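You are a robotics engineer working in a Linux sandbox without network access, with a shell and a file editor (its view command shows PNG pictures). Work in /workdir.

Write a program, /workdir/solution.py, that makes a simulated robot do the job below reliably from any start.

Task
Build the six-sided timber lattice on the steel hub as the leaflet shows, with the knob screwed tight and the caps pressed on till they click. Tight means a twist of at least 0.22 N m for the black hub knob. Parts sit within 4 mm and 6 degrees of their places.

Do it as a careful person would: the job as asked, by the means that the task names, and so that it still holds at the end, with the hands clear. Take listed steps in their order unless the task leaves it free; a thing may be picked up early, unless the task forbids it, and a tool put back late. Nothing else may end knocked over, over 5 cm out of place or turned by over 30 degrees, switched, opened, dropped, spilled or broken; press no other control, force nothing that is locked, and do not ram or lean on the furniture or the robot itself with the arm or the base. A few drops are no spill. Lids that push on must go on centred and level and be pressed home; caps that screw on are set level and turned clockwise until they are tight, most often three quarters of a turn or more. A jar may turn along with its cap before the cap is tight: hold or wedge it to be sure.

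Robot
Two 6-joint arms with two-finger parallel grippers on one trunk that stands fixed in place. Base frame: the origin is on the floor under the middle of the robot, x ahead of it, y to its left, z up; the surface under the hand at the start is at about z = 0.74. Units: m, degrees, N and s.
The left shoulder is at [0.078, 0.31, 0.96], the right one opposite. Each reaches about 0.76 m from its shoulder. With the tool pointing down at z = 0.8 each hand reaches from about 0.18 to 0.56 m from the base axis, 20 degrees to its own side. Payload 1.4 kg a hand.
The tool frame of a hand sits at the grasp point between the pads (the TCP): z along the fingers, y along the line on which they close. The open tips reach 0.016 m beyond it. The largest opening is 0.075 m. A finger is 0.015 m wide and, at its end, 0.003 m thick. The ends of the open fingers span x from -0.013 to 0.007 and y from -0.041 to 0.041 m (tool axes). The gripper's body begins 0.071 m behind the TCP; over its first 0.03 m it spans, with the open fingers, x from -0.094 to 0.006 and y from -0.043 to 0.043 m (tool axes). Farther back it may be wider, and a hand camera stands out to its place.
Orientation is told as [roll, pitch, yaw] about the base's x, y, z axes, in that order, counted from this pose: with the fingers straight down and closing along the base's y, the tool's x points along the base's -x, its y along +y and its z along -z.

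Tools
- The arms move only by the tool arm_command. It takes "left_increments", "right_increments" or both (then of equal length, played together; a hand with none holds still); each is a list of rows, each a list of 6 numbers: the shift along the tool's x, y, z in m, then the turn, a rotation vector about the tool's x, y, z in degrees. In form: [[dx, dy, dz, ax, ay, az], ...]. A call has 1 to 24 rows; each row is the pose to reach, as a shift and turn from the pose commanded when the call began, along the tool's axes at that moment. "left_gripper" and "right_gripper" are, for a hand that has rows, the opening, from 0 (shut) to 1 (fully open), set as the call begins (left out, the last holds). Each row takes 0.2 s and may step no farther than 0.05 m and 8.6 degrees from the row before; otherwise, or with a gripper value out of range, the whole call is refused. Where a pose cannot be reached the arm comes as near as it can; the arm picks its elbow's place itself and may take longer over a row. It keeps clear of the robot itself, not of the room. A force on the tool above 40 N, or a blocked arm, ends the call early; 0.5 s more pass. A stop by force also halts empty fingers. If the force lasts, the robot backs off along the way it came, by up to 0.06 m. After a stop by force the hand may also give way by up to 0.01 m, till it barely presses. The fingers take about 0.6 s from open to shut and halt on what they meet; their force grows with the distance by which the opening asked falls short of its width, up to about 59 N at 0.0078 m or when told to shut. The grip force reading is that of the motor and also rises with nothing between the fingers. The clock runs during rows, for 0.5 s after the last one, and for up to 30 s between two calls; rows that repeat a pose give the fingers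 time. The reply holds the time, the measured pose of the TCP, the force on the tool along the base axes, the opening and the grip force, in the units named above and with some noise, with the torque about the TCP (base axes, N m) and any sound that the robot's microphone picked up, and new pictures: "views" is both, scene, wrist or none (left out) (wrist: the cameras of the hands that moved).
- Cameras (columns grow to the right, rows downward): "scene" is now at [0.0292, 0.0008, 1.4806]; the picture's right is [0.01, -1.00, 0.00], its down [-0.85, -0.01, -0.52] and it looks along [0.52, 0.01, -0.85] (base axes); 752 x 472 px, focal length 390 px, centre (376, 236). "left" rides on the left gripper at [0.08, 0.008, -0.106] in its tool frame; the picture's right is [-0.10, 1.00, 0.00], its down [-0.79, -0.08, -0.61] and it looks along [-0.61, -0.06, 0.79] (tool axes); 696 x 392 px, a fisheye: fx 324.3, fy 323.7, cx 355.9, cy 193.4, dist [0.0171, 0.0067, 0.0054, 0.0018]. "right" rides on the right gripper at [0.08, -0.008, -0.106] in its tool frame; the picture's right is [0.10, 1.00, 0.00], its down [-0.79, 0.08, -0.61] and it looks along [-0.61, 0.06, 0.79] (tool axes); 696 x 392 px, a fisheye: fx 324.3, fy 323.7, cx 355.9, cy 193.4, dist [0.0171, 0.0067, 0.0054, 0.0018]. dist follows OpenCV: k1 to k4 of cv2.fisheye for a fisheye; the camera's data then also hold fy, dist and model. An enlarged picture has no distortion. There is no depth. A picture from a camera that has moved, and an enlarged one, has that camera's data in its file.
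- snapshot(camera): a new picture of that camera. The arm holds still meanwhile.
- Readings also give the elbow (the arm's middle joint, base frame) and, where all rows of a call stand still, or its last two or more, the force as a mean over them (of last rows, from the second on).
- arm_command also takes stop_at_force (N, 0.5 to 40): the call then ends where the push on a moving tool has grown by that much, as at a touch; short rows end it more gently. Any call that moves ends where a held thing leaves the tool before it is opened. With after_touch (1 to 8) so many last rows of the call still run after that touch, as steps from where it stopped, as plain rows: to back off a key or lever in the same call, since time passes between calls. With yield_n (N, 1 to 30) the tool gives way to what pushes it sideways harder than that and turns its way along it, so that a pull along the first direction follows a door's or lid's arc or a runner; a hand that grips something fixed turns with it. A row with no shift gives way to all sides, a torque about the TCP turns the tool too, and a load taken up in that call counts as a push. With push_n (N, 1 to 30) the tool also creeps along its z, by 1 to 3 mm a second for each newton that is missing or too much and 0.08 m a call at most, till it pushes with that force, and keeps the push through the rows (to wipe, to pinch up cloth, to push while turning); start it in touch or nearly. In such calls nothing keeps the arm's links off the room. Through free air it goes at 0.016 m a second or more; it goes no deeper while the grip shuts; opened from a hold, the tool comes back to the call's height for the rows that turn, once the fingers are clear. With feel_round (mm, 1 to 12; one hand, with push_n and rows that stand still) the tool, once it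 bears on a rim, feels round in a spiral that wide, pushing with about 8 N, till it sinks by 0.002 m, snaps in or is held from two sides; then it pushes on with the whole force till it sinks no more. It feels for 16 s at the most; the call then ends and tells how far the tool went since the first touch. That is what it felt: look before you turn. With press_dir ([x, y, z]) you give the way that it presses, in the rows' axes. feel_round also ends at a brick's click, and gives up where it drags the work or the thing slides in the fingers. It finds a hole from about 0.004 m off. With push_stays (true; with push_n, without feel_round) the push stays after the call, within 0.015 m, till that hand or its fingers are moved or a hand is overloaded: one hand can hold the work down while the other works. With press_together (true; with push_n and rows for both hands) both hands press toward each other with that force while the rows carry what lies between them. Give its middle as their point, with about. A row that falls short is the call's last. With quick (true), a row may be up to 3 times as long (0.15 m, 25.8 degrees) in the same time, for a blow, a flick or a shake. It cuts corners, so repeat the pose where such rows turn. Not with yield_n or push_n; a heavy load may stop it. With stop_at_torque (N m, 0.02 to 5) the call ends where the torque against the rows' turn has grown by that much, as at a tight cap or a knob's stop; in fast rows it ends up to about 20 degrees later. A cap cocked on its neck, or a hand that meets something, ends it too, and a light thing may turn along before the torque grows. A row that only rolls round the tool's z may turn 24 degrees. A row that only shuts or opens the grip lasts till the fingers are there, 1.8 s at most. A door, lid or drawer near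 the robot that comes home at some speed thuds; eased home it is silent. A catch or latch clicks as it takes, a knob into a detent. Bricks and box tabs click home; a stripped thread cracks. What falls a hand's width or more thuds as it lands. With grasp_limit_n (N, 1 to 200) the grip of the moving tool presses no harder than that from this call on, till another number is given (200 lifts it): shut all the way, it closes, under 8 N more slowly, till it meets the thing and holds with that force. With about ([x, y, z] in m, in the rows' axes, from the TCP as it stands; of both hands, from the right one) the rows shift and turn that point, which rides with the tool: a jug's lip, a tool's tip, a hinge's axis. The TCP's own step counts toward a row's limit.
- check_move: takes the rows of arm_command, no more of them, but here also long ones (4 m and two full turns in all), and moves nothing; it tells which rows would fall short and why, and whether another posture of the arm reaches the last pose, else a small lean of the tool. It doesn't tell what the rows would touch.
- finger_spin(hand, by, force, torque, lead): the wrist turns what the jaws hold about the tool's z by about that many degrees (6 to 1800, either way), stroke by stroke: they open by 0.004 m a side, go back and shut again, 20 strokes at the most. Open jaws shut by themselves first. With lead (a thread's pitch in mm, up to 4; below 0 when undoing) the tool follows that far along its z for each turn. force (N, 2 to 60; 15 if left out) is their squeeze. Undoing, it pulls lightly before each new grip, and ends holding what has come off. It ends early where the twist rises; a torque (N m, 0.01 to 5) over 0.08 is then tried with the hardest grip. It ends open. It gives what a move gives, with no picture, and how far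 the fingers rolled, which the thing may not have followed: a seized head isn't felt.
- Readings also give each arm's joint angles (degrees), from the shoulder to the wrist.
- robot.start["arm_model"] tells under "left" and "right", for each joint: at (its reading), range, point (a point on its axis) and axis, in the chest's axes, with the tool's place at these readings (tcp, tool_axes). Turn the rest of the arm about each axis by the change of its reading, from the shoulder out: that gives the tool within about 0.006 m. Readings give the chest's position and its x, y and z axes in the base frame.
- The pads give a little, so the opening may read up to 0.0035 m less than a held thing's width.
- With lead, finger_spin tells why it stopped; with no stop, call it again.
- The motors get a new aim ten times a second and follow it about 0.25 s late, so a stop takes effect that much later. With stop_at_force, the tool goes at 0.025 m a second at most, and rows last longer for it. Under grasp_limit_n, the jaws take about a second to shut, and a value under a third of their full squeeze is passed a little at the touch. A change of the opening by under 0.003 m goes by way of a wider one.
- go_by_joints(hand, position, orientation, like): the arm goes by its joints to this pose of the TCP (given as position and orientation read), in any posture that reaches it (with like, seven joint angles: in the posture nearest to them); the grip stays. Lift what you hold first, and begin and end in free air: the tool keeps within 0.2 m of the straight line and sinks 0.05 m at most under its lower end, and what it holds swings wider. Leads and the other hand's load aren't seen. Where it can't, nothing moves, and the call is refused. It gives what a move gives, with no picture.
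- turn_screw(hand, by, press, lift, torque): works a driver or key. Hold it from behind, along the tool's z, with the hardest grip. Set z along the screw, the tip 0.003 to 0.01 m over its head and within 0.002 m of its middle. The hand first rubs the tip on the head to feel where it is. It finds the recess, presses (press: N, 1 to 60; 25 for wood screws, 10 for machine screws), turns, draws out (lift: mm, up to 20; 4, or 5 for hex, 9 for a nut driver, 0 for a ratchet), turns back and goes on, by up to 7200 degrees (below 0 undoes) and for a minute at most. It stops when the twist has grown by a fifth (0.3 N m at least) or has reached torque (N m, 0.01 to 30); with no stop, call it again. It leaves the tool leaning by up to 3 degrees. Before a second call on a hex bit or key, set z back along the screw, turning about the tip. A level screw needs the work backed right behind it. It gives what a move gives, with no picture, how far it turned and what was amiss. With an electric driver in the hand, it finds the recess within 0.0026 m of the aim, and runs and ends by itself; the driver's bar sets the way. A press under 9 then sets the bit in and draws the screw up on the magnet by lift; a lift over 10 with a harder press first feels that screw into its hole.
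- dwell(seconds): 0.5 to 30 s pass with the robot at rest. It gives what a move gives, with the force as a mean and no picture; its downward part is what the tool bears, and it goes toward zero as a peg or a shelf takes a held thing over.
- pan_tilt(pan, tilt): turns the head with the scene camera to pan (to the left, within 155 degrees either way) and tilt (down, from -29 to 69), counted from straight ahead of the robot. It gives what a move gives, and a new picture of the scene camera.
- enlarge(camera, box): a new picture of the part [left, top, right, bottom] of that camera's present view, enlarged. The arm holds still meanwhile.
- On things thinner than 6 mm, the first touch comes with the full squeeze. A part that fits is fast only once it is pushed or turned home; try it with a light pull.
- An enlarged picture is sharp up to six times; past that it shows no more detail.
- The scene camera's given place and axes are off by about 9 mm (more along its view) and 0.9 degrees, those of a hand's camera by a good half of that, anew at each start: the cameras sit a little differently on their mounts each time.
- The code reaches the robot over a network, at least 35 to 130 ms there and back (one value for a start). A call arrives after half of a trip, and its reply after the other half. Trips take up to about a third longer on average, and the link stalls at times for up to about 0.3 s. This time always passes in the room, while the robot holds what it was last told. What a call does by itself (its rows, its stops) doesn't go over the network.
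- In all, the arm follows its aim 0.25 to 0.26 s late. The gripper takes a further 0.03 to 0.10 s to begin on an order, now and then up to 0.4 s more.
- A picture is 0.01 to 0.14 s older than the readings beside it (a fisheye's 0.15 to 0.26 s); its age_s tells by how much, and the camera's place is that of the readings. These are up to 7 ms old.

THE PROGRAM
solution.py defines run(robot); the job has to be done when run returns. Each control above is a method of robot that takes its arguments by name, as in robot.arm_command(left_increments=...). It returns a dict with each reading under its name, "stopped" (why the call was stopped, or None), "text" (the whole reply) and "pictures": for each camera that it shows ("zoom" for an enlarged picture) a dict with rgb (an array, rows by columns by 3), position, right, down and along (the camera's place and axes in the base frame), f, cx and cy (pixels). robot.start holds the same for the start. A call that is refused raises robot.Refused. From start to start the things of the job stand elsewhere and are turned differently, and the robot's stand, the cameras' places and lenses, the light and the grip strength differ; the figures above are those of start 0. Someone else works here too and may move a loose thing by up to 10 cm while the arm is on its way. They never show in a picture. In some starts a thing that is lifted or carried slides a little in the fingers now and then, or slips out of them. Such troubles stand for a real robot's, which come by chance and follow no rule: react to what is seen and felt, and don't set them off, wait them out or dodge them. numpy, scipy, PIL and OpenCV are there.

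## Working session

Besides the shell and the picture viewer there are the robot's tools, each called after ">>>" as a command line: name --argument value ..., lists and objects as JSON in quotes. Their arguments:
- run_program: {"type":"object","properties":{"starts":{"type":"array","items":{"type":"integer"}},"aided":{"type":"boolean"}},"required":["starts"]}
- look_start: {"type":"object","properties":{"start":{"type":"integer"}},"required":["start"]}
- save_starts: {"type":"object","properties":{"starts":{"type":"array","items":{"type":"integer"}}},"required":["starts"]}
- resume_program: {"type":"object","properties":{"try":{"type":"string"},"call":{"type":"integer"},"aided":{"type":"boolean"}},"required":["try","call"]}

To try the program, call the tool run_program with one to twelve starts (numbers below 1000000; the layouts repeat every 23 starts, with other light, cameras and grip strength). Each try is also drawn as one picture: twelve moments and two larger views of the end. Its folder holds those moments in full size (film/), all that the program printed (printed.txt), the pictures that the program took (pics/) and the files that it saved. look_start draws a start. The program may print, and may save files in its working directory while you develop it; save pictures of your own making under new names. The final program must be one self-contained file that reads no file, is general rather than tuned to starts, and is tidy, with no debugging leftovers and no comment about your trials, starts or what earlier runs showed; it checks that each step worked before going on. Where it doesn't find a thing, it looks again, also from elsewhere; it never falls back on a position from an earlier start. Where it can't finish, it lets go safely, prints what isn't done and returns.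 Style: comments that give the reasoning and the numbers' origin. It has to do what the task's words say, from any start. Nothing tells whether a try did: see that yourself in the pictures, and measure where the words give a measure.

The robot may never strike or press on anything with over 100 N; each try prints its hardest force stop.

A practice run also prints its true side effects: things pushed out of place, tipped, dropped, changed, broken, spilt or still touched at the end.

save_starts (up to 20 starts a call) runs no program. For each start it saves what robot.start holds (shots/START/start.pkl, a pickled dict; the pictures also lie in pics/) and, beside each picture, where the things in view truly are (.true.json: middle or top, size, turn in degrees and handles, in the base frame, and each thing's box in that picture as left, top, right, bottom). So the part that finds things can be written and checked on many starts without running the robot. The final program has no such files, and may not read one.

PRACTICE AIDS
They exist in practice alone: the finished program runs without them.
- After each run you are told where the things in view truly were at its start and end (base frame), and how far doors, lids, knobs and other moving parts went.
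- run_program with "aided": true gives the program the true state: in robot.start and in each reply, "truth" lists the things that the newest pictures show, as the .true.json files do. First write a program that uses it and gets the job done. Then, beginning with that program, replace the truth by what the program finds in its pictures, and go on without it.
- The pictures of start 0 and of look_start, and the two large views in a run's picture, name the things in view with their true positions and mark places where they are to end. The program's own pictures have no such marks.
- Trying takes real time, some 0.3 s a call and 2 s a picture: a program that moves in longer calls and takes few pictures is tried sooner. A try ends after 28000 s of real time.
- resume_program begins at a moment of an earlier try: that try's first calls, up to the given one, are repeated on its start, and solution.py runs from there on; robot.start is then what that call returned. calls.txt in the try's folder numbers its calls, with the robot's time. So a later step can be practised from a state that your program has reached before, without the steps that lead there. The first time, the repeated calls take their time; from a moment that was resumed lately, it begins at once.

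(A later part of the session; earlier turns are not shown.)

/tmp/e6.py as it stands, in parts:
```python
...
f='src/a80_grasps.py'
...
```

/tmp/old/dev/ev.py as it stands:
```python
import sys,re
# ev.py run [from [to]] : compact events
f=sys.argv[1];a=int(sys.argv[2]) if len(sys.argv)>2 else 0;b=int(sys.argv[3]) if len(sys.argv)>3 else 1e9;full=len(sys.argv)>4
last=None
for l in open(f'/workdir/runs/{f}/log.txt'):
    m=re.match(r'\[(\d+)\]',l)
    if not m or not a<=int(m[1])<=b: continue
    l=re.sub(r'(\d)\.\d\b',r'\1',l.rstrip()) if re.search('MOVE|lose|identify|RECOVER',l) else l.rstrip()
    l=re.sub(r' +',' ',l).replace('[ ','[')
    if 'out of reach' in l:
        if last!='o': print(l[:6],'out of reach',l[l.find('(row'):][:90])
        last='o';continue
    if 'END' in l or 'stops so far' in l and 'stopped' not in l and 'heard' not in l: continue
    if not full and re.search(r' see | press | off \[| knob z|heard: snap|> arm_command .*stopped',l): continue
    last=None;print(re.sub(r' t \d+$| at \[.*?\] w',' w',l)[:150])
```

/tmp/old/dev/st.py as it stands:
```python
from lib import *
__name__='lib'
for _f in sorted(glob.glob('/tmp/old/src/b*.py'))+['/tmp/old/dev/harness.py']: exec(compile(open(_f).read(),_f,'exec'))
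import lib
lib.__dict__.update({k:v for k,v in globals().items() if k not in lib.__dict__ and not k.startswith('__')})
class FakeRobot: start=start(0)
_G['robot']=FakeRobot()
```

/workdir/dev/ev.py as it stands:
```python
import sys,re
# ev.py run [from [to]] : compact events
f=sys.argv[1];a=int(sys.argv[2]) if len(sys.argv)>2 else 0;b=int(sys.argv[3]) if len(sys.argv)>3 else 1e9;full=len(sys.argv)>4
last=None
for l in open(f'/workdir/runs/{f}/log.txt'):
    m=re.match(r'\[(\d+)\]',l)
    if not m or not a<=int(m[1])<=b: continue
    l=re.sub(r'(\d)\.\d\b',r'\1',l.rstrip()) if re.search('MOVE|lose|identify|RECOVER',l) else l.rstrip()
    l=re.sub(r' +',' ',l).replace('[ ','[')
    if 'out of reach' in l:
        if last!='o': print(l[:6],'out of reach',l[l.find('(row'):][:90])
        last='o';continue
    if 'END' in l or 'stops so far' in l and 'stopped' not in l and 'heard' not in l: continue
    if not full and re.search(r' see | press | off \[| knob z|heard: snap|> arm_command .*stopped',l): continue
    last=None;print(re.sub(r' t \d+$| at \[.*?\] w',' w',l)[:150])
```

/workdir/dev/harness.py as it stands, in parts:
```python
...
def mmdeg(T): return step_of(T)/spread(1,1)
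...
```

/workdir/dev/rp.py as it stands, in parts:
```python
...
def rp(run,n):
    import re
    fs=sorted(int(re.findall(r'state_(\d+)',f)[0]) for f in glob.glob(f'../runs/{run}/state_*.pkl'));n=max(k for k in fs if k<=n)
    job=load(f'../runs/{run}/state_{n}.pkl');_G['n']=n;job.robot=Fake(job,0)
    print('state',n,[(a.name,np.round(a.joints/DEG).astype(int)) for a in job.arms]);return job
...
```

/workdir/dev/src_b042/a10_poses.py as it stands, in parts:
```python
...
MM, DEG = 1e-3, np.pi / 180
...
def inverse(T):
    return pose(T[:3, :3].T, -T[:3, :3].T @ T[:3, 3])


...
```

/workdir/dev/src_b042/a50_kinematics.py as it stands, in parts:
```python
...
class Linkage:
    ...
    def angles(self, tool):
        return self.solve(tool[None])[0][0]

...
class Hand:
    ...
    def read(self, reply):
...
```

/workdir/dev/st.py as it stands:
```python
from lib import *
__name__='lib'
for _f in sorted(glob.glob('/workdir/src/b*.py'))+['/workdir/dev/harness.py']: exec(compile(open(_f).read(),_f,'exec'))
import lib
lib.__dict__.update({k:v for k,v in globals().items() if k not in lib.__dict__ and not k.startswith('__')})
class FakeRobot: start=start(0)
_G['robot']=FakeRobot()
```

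```bash
cd /workdir; ls runs/042_start41 | head -30; python3 dev/ev.py 042_start41 96 114 1 2>&1 | cut -c1-330 | head -70; cat dev/harness.py | head -80
```

```text
calls.txt
film
film.png
log.txt
pics
printed.txt
s0042.jpg
s0043.jpg
s0050.jpg
s0058.jpg
s0059.jpg
s0064.jpg
s0069.jpg
s0070.jpg
s0074.jpg
s0081.jpg
s0082.jpg
s0087.jpg
s0092.jpg
s0093.jpg
s0098.jpg
s0106i.jpg
solution.py
state_106.pkl
state_107.pkl
state_109.pkl
state_111.pkl
state_113.pkl
state_115.pkl
state_117.pkl
[98] see H79 s70 c80 s75 c73 c80 l78 s87 s79 s92 s52 | arm [-0.1 0.4 -0.2] hub [0.3 0.4] held [0.1 -0.4 -0.4 -0.1 -0.3 -0.2] 0.4s
[99] > arm_command stopped in row 10 (right hand): the held thing left the tool; the commanded pose is now the measured one
[99] SETBACK the right arm was stopped: stopped in row 10 (right hand): the held thing left the tool; the commanded pose is now the measured one
[99] RECOVER hub held True op 0 at [452 61 771]
[100] lose hub 0 [452 61 772]
[106] identify scene hub True [430 38 740] [428 38 740 0 0 19]
[106] ROUND step 2 missing [] hub [428.3 38.6 19.7] skews []
[106] MOVE sweep lath 10 right to [397 -361] push knob [739 -144] -> [701 -145] from [397 -361 740] lean 0 tilt 0 w 24 cost 0 w
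[107]  out of reach (row 1: joint 4 at its end (1 is at the shoulder); short by 0.019 m and 3.0 degrees)
[107] SETBACK the right arm fell short
[107] RECOVER lath held False op 36 at [397 -361 740]
[109] SETBACK a joint of the right arm is at its end
[109] RECOVER lath held False op 42 at [397 -361 740]
[111] SETBACK a joint of the right arm is at its end
[111] RECOVER lath held False op 48 at [397 -361 740]
[113] SETBACK a joint of the right arm is at its end
[113] RECOVER lath held False op 54 at [397 -361 740]

# ---- development harness
import pickle,time,sys,os,traceback,io
np.set_printoptions(precision=1,suppress=True,linewidth=200,floatmode='fixed')
class _P(pickle.Pickler):
    def persistent_id(s,o):
        if isinstance(o,Kind): return ('kind',(list(KINDS)+FINGERS+list(ROLLED)).index(o))
        if isinstance(o,type) and o.__name__ in globals() and globals()[o.__name__] is o and o.__module__ in('<run_path>','__main__','lib','builtins_') : return ('cls',o.__name__)
        if o is _G.get('robot'): return ('robot',0)
        if getattr(o,'__name__','')=='call' and hasattr(o,'__self__'): return ('call',0)
        if isinstance(o,Sight): return ('none',0)
class _U(pickle.Unpickler):
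    def persistent_load(s,p):
        return {'kind':lambda:(list(KINDS)+FINGERS+list(ROLLED))[p[1]],'cls':lambda:globals()[p[1]],'robot':lambda:_G.get('robot'),'call':lambda:None,'none':lambda:None}[p[0]]()
_G={'robot':object(),'n':0,'pics':0,'err':[]}
def dump(job,name):
    p=job.bench.picture;keep=p.colour,p.hues,p.tones;p.colour=p.hues=p.tones=None
    def red(o): return (object.__new__,(type(o),),o.__dict__)
    class PP(_P):
        def reducer_override(s,o):
            if not isinstance(o,type) and globals().get(type(o).__name__) is type(o) and hasattr(o,'__dict__'): return (np.ndarray.__new__.__self__ and __import__('copyreg')._reconstructor,(type(o),object,None),o.__dict__)
            return NotImplemented
    with open(name,'wb') as f: PP(f).dump(job)
    p.colour,p.hues,p.tones=keep
def load(name):
    job=_U(open(name,'rb')).load()
    for a in job.arms: a.call=job.call
    if not hasattr(job,'plate'): job.plate=Frame(job.belief,np.eye(4));job.clicks=0
    if hasattr(job,'head_hues'):
        job.random=np.random.default_rng(0)
        for c,n,h in [(job.head,'scene',job.head_hues)]+[(a.camera,a.name,a.bench) for a in job.arms]: c.__class__=Camera;c.name=n;c.hues=h
        for p in job.parts: p.strayed=False
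        for q in job.seats: q.tolerance=np.clip(q.travel/4,2.5*MM,5*MM)
    return job
LOG=open('log.txt','w') if os.path.basename(os.getcwd())!='dev' else sys.stdout
def say(*a): print('[%d]'%_G['n'],*a,file=LOG,flush=True)
def mmdeg(T): return step_of(T)/spread(1,1)
_call=Workshop.call
def call(self,name,**kw):
    r=_call(self,name,**kw);_G['n']+=1;_G['t']=r.get('time',_G.get('t'))
    if 'truth' in r: _G['truth']=r['truth']
    if _G['n']==_G.get('halt'): raise Halt
    ex=[l for l in r['text'].split('\n') if not l.startswith(('time','left_','right_','chest','head pan')) and 'joints allow' not in l]
    if _G.get('v') and name!='enlarge':
        for h in ('left','right'):
            if h+'_increments' in kw or kw.get('hand')==h: say('    .',h[0],len(kw.get(h+'_increments',[])),'op %.1f ff %.0f'%(r[h+'_opening']*1e3,r[h+'_finger_force']),'F',r[h+'_wrist_force'],'M',r[h+'_torque'],'pos',np.array(r[h+'_position'])*1e3,'t',r['time'])
    if _G.get('tw') is not None and name=='arm_command': _G['tw'].append(r[_G['twh']+'_torque'][2])
    if ex and name!='enlarge': say('  >',name,' | '.join(ex)[:400])
    return r
Workshop.call=call
_follow=Arm.follow
def follow(self,readings,wait=2,free=True,**kw):
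    q0=self.linkage.angles(self.reading);r=_follow(self,readings,wait,free,**kw)
    _G['err'].append((self.name,free,wait,len(readings),self.load,q0,self.linkage.angles(readings[-1]),self.linkage.angles(self.reading),(self.reading-readings[-1])[:3,3],self.linkage.angles(readings[max(-3,-len(readings))])))
    return r
Arm.follow=follow
def shot(job,sight,good,tag,things=None):
    im=np.ascontiguousarray(sight.picture.colour[...,::-1]).astype(np.uint8);im=(255*(im/255.)**.7).astype(np.uint8)
    for t,o in sight.outlines(list(sight.visible(job.known() if job else things)),sight.camera.belief.x).items():
        for p in o.pixel[::2]: cv2.circle(im,tuple(int(a) for a in np.round(p*16)),10,(0,255,0) if t in good else (0,0,255),-1,cv2.LINE_AA,4)
    cv2.putText(im,'%d %s'%(_G['n'],tag),(5,20),0,.6,(0,255,255),2);cv2.imwrite('s%04d%s.jpg'%(_G['n'],'' if job else 'i'),im)
_see=Workshop.see
def see(self,arm,reply=None,*a,**kw):
    h=arm.held;l0=h.local if h else None;T0=arm.pose;hub0=self.hub.pose;t0=time.process_time()
    good=_see(self,arm,reply,*a,**kw);shot(self,self.sight,good,arm.name)
    rel=lambda T,H:inverse(H)@T
    say('  see',' '.join('%s%d'%(t.kind.name[0].upper() if t is h else t.kind.name[0],o.quality*100) for t,o in good.items()),'| arm',(arm.pose-T0)[:3,3]*1e3,'hub',(self.hub.pose-hub0)[:2,3]*1e3,*(('held',mmdeg(inverse(l0)@h.local)) if h else ()),'%.1fs'%(time.process_time()-t0))
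    return good
Workshop.see=see
def safe(f,*a,**k):
    try: f and f(*a,**k)
    except (Halt,Setback): raise
    except Exception: say('HOOKERR',traceback.format_exc()[-300:])
def hook(cls,name,before=None,after=None):
    old=getattr(cls,name)
    def new(self,*a,**k):
        safe(before,self,*a,**k)
        r=old(self,*a,**k)
        safe(after,self,r,*a,**k)
        return r
```

```bash
cd /workdir/dev; cat rp.py; cat > /tmp/t1.py <<'E'
exec(open('rp.py').read())
import glob
print(sorted(int(f.split('_')[-1][:-4]) for f in glob.glob('../runs/042_start41/state_*.pkl')))
for n in (91,99,106,107,109,127):
    try: job=rp('042_start41',n)
    except Exception as e: print(n,e);continue
    a=job.arms[1];L=a.linkage
    print(n,'joints',a.joints/DEG,'ik',L.angles(a.reading)/DEG,'cmd',L.angles(a.command)/DEG,'pos',a.reading[:3,3]*1e3, 'cmd-read',mmdeg(inverse(a.reading)@a.command))
print(L.low/DEG,L.high/DEG)
E
PYTHONPATH=$PYTHONPATH:. OMP_NUM_THREADS=1 python3 /tmp/t1.py
```

```text
import sys
_a=sys.argv;__name__='rp'
exec(open('fake.py').read().split('def main')[0])
import st;st.dump=lambda *a:None
_f=Arm.follow
def follow(s,readings,*a,**k):
    j,room=s.linkage.solve(np.array(readings));i=room.argmin()
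    print('   follow',s.name,len(readings),'end',readings[-1][:3,3]*1e3,np.round(j[-1]/DEG).astype(int),'minroom %.0f at %d'%(room[i]/DEG,i),np.round(j[i]/DEG).astype(int) if room[i]<5*DEG else '')
    return _f(s,readings,*a,**k)
Arm.follow=follow
_G['t']=0
def rp(run,n):
    import re
    fs=sorted(int(re.findall(r'state_(\d+)',f)[0]) for f in glob.glob(f'../runs/{run}/state_*.pkl'));n=max(k for k in fs if k<=n)
    job=load(f'../runs/{run}/state_{n}.pkl');_G['n']=n;job.robot=Fake(job,0)
    print('state',n,[(a.name,np.round(a.joints/DEG).astype(int)) for a in job.arms]);return job
def pic(run,n,cam):
    import json
    from PIL import Image
    fs=sorted(glob.glob(f'../runs/{run}/pics/*_{cam}.png'),key=lambda f:abs(int(os.path.basename(f).split('_')[0])-n));print(fs[0])
    d=json.load(open(fs[0][:-4]+'.json'));d['rgb']=np.array(Image.open(fs[0]).convert('RGB'));return d
def pic_at(run,arm):
    import json
    from PIL import Image
    want=(arm.reading@arm.camera.anchor)[:3,3]
    f=min(glob.glob(f'../runs/{run}/pics/*_{arm.name}.json'),key=lambda f:norm(np.array(json.load(open(f))['position'])-want))
    d=json.load(open(f));print(f,norm(np.array(d['position'])-want));d['rgb']=np.array(Image.open(f[:-5]+'.png').convert('RGB'));return d
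_j=Outline.judge
def judge(s,place,slack):
    _j(s,place,slack)
    if _G.get('j'):
        hit = ramp(s.trust, 0, 0.5) * ramp(np.abs(s.misfit()) / max(1, slack * s.scale), 1.6, 0.8)
        tells = s.weight[:, None] * (s.across[:, :3] @ place[:3, :2]) ** 2;tells += 0.02 * tells.sum(1, keepdims=True)
        print('   judge',s.kind.name,len(s),'q',np.round(hit@tells/tells.sum(0)*100),'detail %.2f'%s.detail,'share %.2f scale %.1f'%(s.share,s.scale));_G['o']=s,hit,tells
Outline.judge=judge
def show_hits(sight,box=None,k=3):
    s,hit,tells=_G['o'];im=cv2.resize(np.ascontiguousarray(sight.picture.colour[...,::-1]).astype(np.uint8),None,fx=k,fy=k,interpolation=cv2.INTER_CUBIC);im=(255*(im/255.)**.7).astype(np.uint8)
    for p,h,t in zip(s.pixel,hit,tells[:,0]/tells[:,0].sum()): cv2.circle(im,tuple(int(a) for a in np.round(((p+.5)*k-.5)*16)),int(16+600*t),(0,int(255*h),int(255*(1-h))),1,cv2.LINE_AA,4)
    if box: im=im[box[1]*k:box[3]*k,box[0]*k:box[2]*k]
    cv2.imwrite('/tmp/m.png',im)
[40, 54, 68, 78, 91, 99, 106, 107, 109, 111, 113, 115, 117, 119, 121, 123, 125]
state 91 [('left', array([-76,  10,  88,  82,  92, -23])), ('right', array([10, 48, 80, 52, 89, 31]))]
91 joints [10.3 48.1 80.4 52.2 88.7 31.1] ik [10.3 48.1 80.4 52.1 88.7 31.1] cmd [10.3 48.0 80.6 52.1 88.7 31.0] pos [ 453.9 -201.7  791.4] cmd-read [ 0.9 -0.0  0.1  0.1  0.1 -0.1]
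state 99 [('left', array([-76,  10,  88,  82,  92, -23])), ('right', array([ 41,  39, 100,  -1,  83,  -8]))]
99 joints [ 41.4  38.8 100.1  -1.1  83.2  -7.6] ik [ 41.4  38.8 100.0  -1.0  83.1  -7.6] cmd [41.4 36.5 98.5 -5.7 82.8 -7.6] pos [440.9  54.7 813.9] cmd-read [-50.1  -4.4 -10.7   0.8  -8.4  -1.0]
state 106 [('left', array([-76,  10,  88,  82,  92, -23])), ('right', array([-74,  10,  80,  87,  94, -15]))]
106 joints [-73.5  10.3  80.3  87.4  93.6 -14.5] ik [-73.4  10.3  80.3  87.3  93.6 -14.4] cmd [-74.7  11.0  84.2  84.0  90.8 -15.6] pos [ 118.8 -573.2 1036.6] cmd-read [-1.5  2.1 20.5 -3.1  0.6  0.0]
state 107 [('left', array([-76,  10,  88,  82,  92, -23])), ('right', array([-73,  10,  80,  88,  94, -14]))]
107 joints [-73.4  10.1  80.3  87.7  93.6 -14.2] ik [-73.3  10.1  80.3  87.6  93.6 -14.2] cmd [-73.3  10.1  80.3  86.5  93.6 -14.2] pos [ 119.1 -571.6 1037.6] cmd-read [-4.6 -1.2  0.8  0.3 -1.1  0.1]
state 109 [('left', array([-76,  10,  88,  82,  92, -23])), ('right', array([-73,  10,  81,  87,  94, -14]))]
109 joints [-73.3   9.7  80.6  87.4  93.6 -14.3] ik [-73.3   9.7  80.6  87.4  93.7 -14.2] cmd [-73.3  10.1  80.3  86.5  93.6 -14.2] pos [ 119.0 -571.3 1038.1] cmd-read [-4.9 -1.2  1.3  0.2 -0.8  0.1]
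state 125 [('left', array([-76,  10,  88,  82,  92, -23])), ('right', array([-74,   9,  81,  88,  94, -15]))]
127 joints [-73.7   8.6  80.9  87.8  93.9 -14.5] ik [-73.7   8.6  80.9  87.8  93.9 -14.5] cmd [-73.7   8.6  81.0  86.5  93.9 -14.5] pos [ 115.2 -567.9 1042.1] cmd-read [-5.1 -1.2  1.0  0.3 -1.2  0.1]
[-148.0  -88.0    2.0  -88.0    2.0 -118.0] [173.0 118.0 175.0  88.0 178.0 118.0]
```

View /workdir/runs/042_start41/film.png

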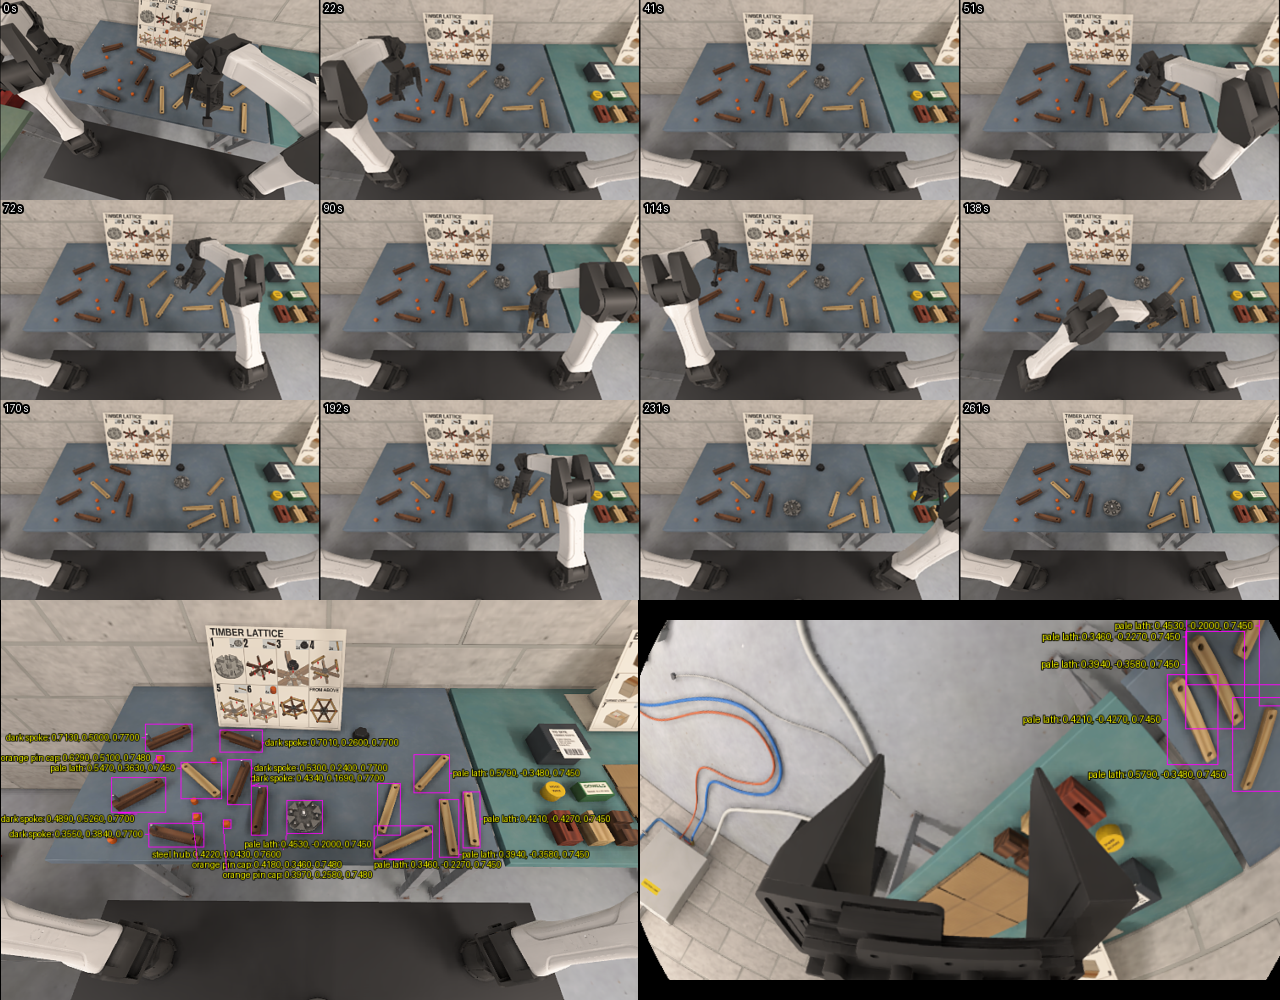

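```bash
cd /workdir; for s in 35 58; do echo == $s; grep -E "MOVE|SETBACK|RECOVER|ROUND|lose|>" runs/042_start$s/log.txt | grep -v -E "heard" | cut -c1-230 | grep -B3 -A3 -E "SETBACK" ; done
```

```text
== 35
[168] MOVE mount spoke 2 left seat 1 from [529.7 467.4 740.0] lean 0 tilt 12 at [-12.7  -0.0  25.0] w 22 cost 1.5 t 394.6
[203] MOVE mount spoke 5 left seat 4 from [565.3  96.6 740.0] lean 0 tilt 36 at [-21.5   0.0  24.8] w 22 cost 7.4 t 488.3
[222] MOVE mount spoke 4 left seat 5 from [614.6 329.4 740.0] lean 0 tilt 36 at [-36.5   0.0  24.8] w 22 cost 11.4 t 527.1
[224] SETBACK there is no room beside a spoke
[224] RECOVER spoke held False op 33.9 at [620.6 328.9 740.0]
[247] ROUND step 2 missing [] hub [371.5 -60.3  40.0] skews [ 0.1 -0.5 -0.8 -1.2]
[247] MOVE carry spoke 4 left to [395.3 339.4] from [617.8 329.3 740.0] lean 0 tilt 36 at [48.8 -5.6 48.8] w 8 cost 9.2 t 609.8
[258] MOVE mount spoke 4 left seat 2 from [397.4 339.5 740.0] lean 0 tilt 0 at [ 0.0  0.0 24.0] w 22 cost 0.7 t 639.9
[280] MOVE carry spoke 6 left to [390.3 346.2] from [184.2 352.4 740.0] lean 0 tilt 12 at [51.6 -2.3 49.0] w 8 cost 11.1 t 690.7
[283]   > arm_command left hand out of reach, approached as far as the arm can: row 6 (row 6: the arm would meet the robot's body; short by 0.005 m and 0.0 degrees)
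[283] SETBACK the left arm fell short
[283] RECOVER spoke held False op 20.3 at [183.6 351.6 740.0]
[290]   lose lath 13 [ 191.6 -348.6  740.0]
[292] ROUND step 2 missing [] hub [371.1 -59.9  40.1] skews [ 0.2 -0.5 -1.2 -0.7 -1.1]
[292] MOVE carry spoke 6 left to [357.4 374.2] from [183.6 351.6 740.0] lean 0 tilt 30 at [51.0 -5.4 49.1] w 8 cost 13.2 t 720.1
[296]   > arm_command left hand out of reach, approached as far as the arm can: row 6 (row 6: the arm would meet the robot's body; short by 0.006 m and 0.0 degrees)
[296] SETBACK the left arm fell short
[296] RECOVER spoke held False op 20.2 at [183.5 351.3 740.0]
[303]   lose lath 13 [ 191.6 -349.4  740.0]
[315] ROUND step 2 missing [] hub [371.3 -59.9  40.0] skews [ 0.2 -0.5 -1.2 -0.7 -1.0]
[315] MOVE carry spoke 6 left to [356.3 362.3] from [183.6 351.4 740.0] lean 0 tilt 42 at [55.7 -6.4 48.2] w 8 cost 14.7 t 792.3
[321]   > arm_command left hand out of reach, approached as far as the arm can: row 6 (row 6: the arm would meet the robot's body; short by 0.012 m and 0.0 degrees)
[321] SETBACK the left arm fell short
[321] RECOVER spoke held False op 19.7 at [183.5 351.2 740.0]
[327]   lose lath 13 [ 190.8 -348.6  740.0]
[332] ROUND step 2 missing [] hub [371.3 -60.0  40.0] skews [ 0.2 -0.5 -1.1 -0.7 -1.0]
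[332] MOVE carry spoke 6 left to [374.1 401.8] from [183.5 351.2 740.0] lean 0 tilt 42 at [48.3 -6.4 48.2] w 8 cost 15.5 t 844.8
[337]   > arm_command left hand out of reach, approached as far as the arm can: row 6 (row 6: the arm would meet the robot's body; short by 0.012 m and 0.0 degrees)
[337] SETBACK the left arm fell short
[337] RECOVER spoke held False op 19.7 at [183.6 351.1 740.0]
[344]   lose lath 13 [ 191.0 -348.6  740.0]
[352] ROUND step 2 missing [] hub [371.0 -60.0  40.0] skews [ 0.2 -0.5 -1.1 -0.7 -1.0]
--
[367] ROUND step 2 missing [] hub [371.1 -59.8  40.0] skews [ 0.2 -0.5 -1.1 -0.7 -1.0]
[367] MOVE carry spoke 6 left to [364.7 445.1] from [183.5 351.2 740.0] lean 0 tilt 22 at [52.7 -4.1 49.3] w 8 cost 15.8 t 932.1
[371]   > arm_command left hand out of reach, approached as far as the arm can: row 6 (row 6: the arm would meet the robot's body; short by 0.009 m and 0.0 degrees)
[371] SETBACK the left arm fell short
[371] RECOVER spoke held False op 20.1 at [183.5 351.1 740.0]
[377] ROUND step 2 missing [] hub [371.1 -59.9  40.0] skews [ 0.2 -0.5 -1.1 -0.7 -1.0]
[377] MOVE carry spoke 6 left to [355.2 365.9] from [183.5 351.1 740.0] lean 0 tilt 12 at [51.6 -2.3 49.0] w 8 cost 17.5 t 955.3
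[379]   lose spoke 6 [183.5 351.0 740.0]
[379] SETBACK a spoke isn't where it was
[379] RECOVER spoke held False op 20.0 at [183.5 351.0 740.0]
[394] ROUND step 2 missing [] hub [370.8 -59.7  40.0] skews [ 0.2 -0.5 -1.1 -0.7 -1.0]
[394] MOVE carry spoke 6 left to [363.9 273.9] from [183.3 351.5 740.0] lean 0 tilt 42 at [50.7 -7.2 60.2] w 8 cost 18.3 t 1013.5
[398]   > arm_command left hand out of reach, approached as far as the arm can: row 6 (row 6: the arm would meet the robot's body; short by 0.004 m and 0.0 degrees)
[398] SETBACK the left arm fell short
[398] RECOVER spoke held False op 20.3 at [183.0 350.9 740.0]
[405]   lose lath 11 [ 340.6 -362.2  740.0]
[408] ROUND step 2 missing [] hub [370.9 -59.8  40.0] skews [ 0.2 -0.5 -1.1 -0.7 -1.0]
== 58
[95] MOVE carry cap 19 left to [420.6 212.2] from [439.2 134.0 740.0] lean 0 tilt 0 at [ 0.0  0.0 18.5] w 19 cost 0.8 t 217.7
[105] MOVE carry hub 0 right to [370.0 -20.0] from [465.2 -45.3 740.0] lean 0 tilt 12 at [-2.3  0.0 42.4] w 8 cost 0.2 t 240.3
[118] MOVE mount spoke 5 left seat 4 from [558.1  98.1 740.0] lean 0 tilt 36 at [-21.5   0.0  24.8] w 22 cost 6.9 t 273.5
[128] SETBACK the lattice isn't where it was
[128] RECOVER spoke held True op 21.2 at [430.7 -52.1 804.1]
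[140]   lose lath 12 [ 554.9 -291.9  740.0]
[141] ROUND step 2 missing [] hub [370.6 -19.1  40.2] skews []
--
[210] MOVE mount spoke 2 left seat 2 from [525.6 468.7 740.0] lean 0 tilt 12 at [-12.7  -0.0  25.0] w 22 cost 1.5 t 482.4
[231] MOVE mount spoke 4 left seat 5 from [609.2 330.1 740.0] lean 0 tilt 36 at [-36.5   0.0  24.8] w 22 cost 11.5 t 535.1
[238]   lose spoke 4 [608.5 334.6 740.0]
[238] SETBACK the fingers have missed a spoke
[238] RECOVER spoke held False op 27.4 at [608.5 334.6 740.0]
[246] ROUND step 2 missing [] hub [370.9 -19.4  40.2] skews [-0.9 -0.7 -0.5 -0.9]
[246] MOVE carry spoke~1 4 left to [531.5 249.7] from [602.1 322.0 740.0] lean 0 tilt 36 at [18.5 -2.3 22.8] w 28 cost 4.5 t 565.5
--
[281] MOVE mount spoke 4 left seat 5 from [291.9 409.9 740.0] lean 0 tilt 24 at [25.5  0.0 25.3] w 22 cost 3.7 t 656.3
[319] MOVE carry spoke 6 left to [310.3 348.0] from [177.6 354.3 740.0] lean 0 tilt 22 at [51.3 -4.1 49.3] w 8 cost 8.4 t 737.6
[322]   > arm_command left hand out of reach, approached as far as the arm can: row 6 (row 6: the arm would meet the robot's body; short by 0.008 m and 0.0 degrees)
[322] SETBACK the left arm fell short
[322] RECOVER spoke held False op 20.3 at [177.6 354.2 740.0]
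[328] ROUND step 2 missing [] hub [371.0 -19.2  40.1] skews [-0.8 -0.7 -0.5 -1.0 -0.4]
[328] MOVE carry spoke 6 left to [298.1 328.3] from [177.6 354.2 740.0] lean 0 tilt 12 at [51.6 -2.3 49.0] w 8 cost 10.6 t 762.9
```

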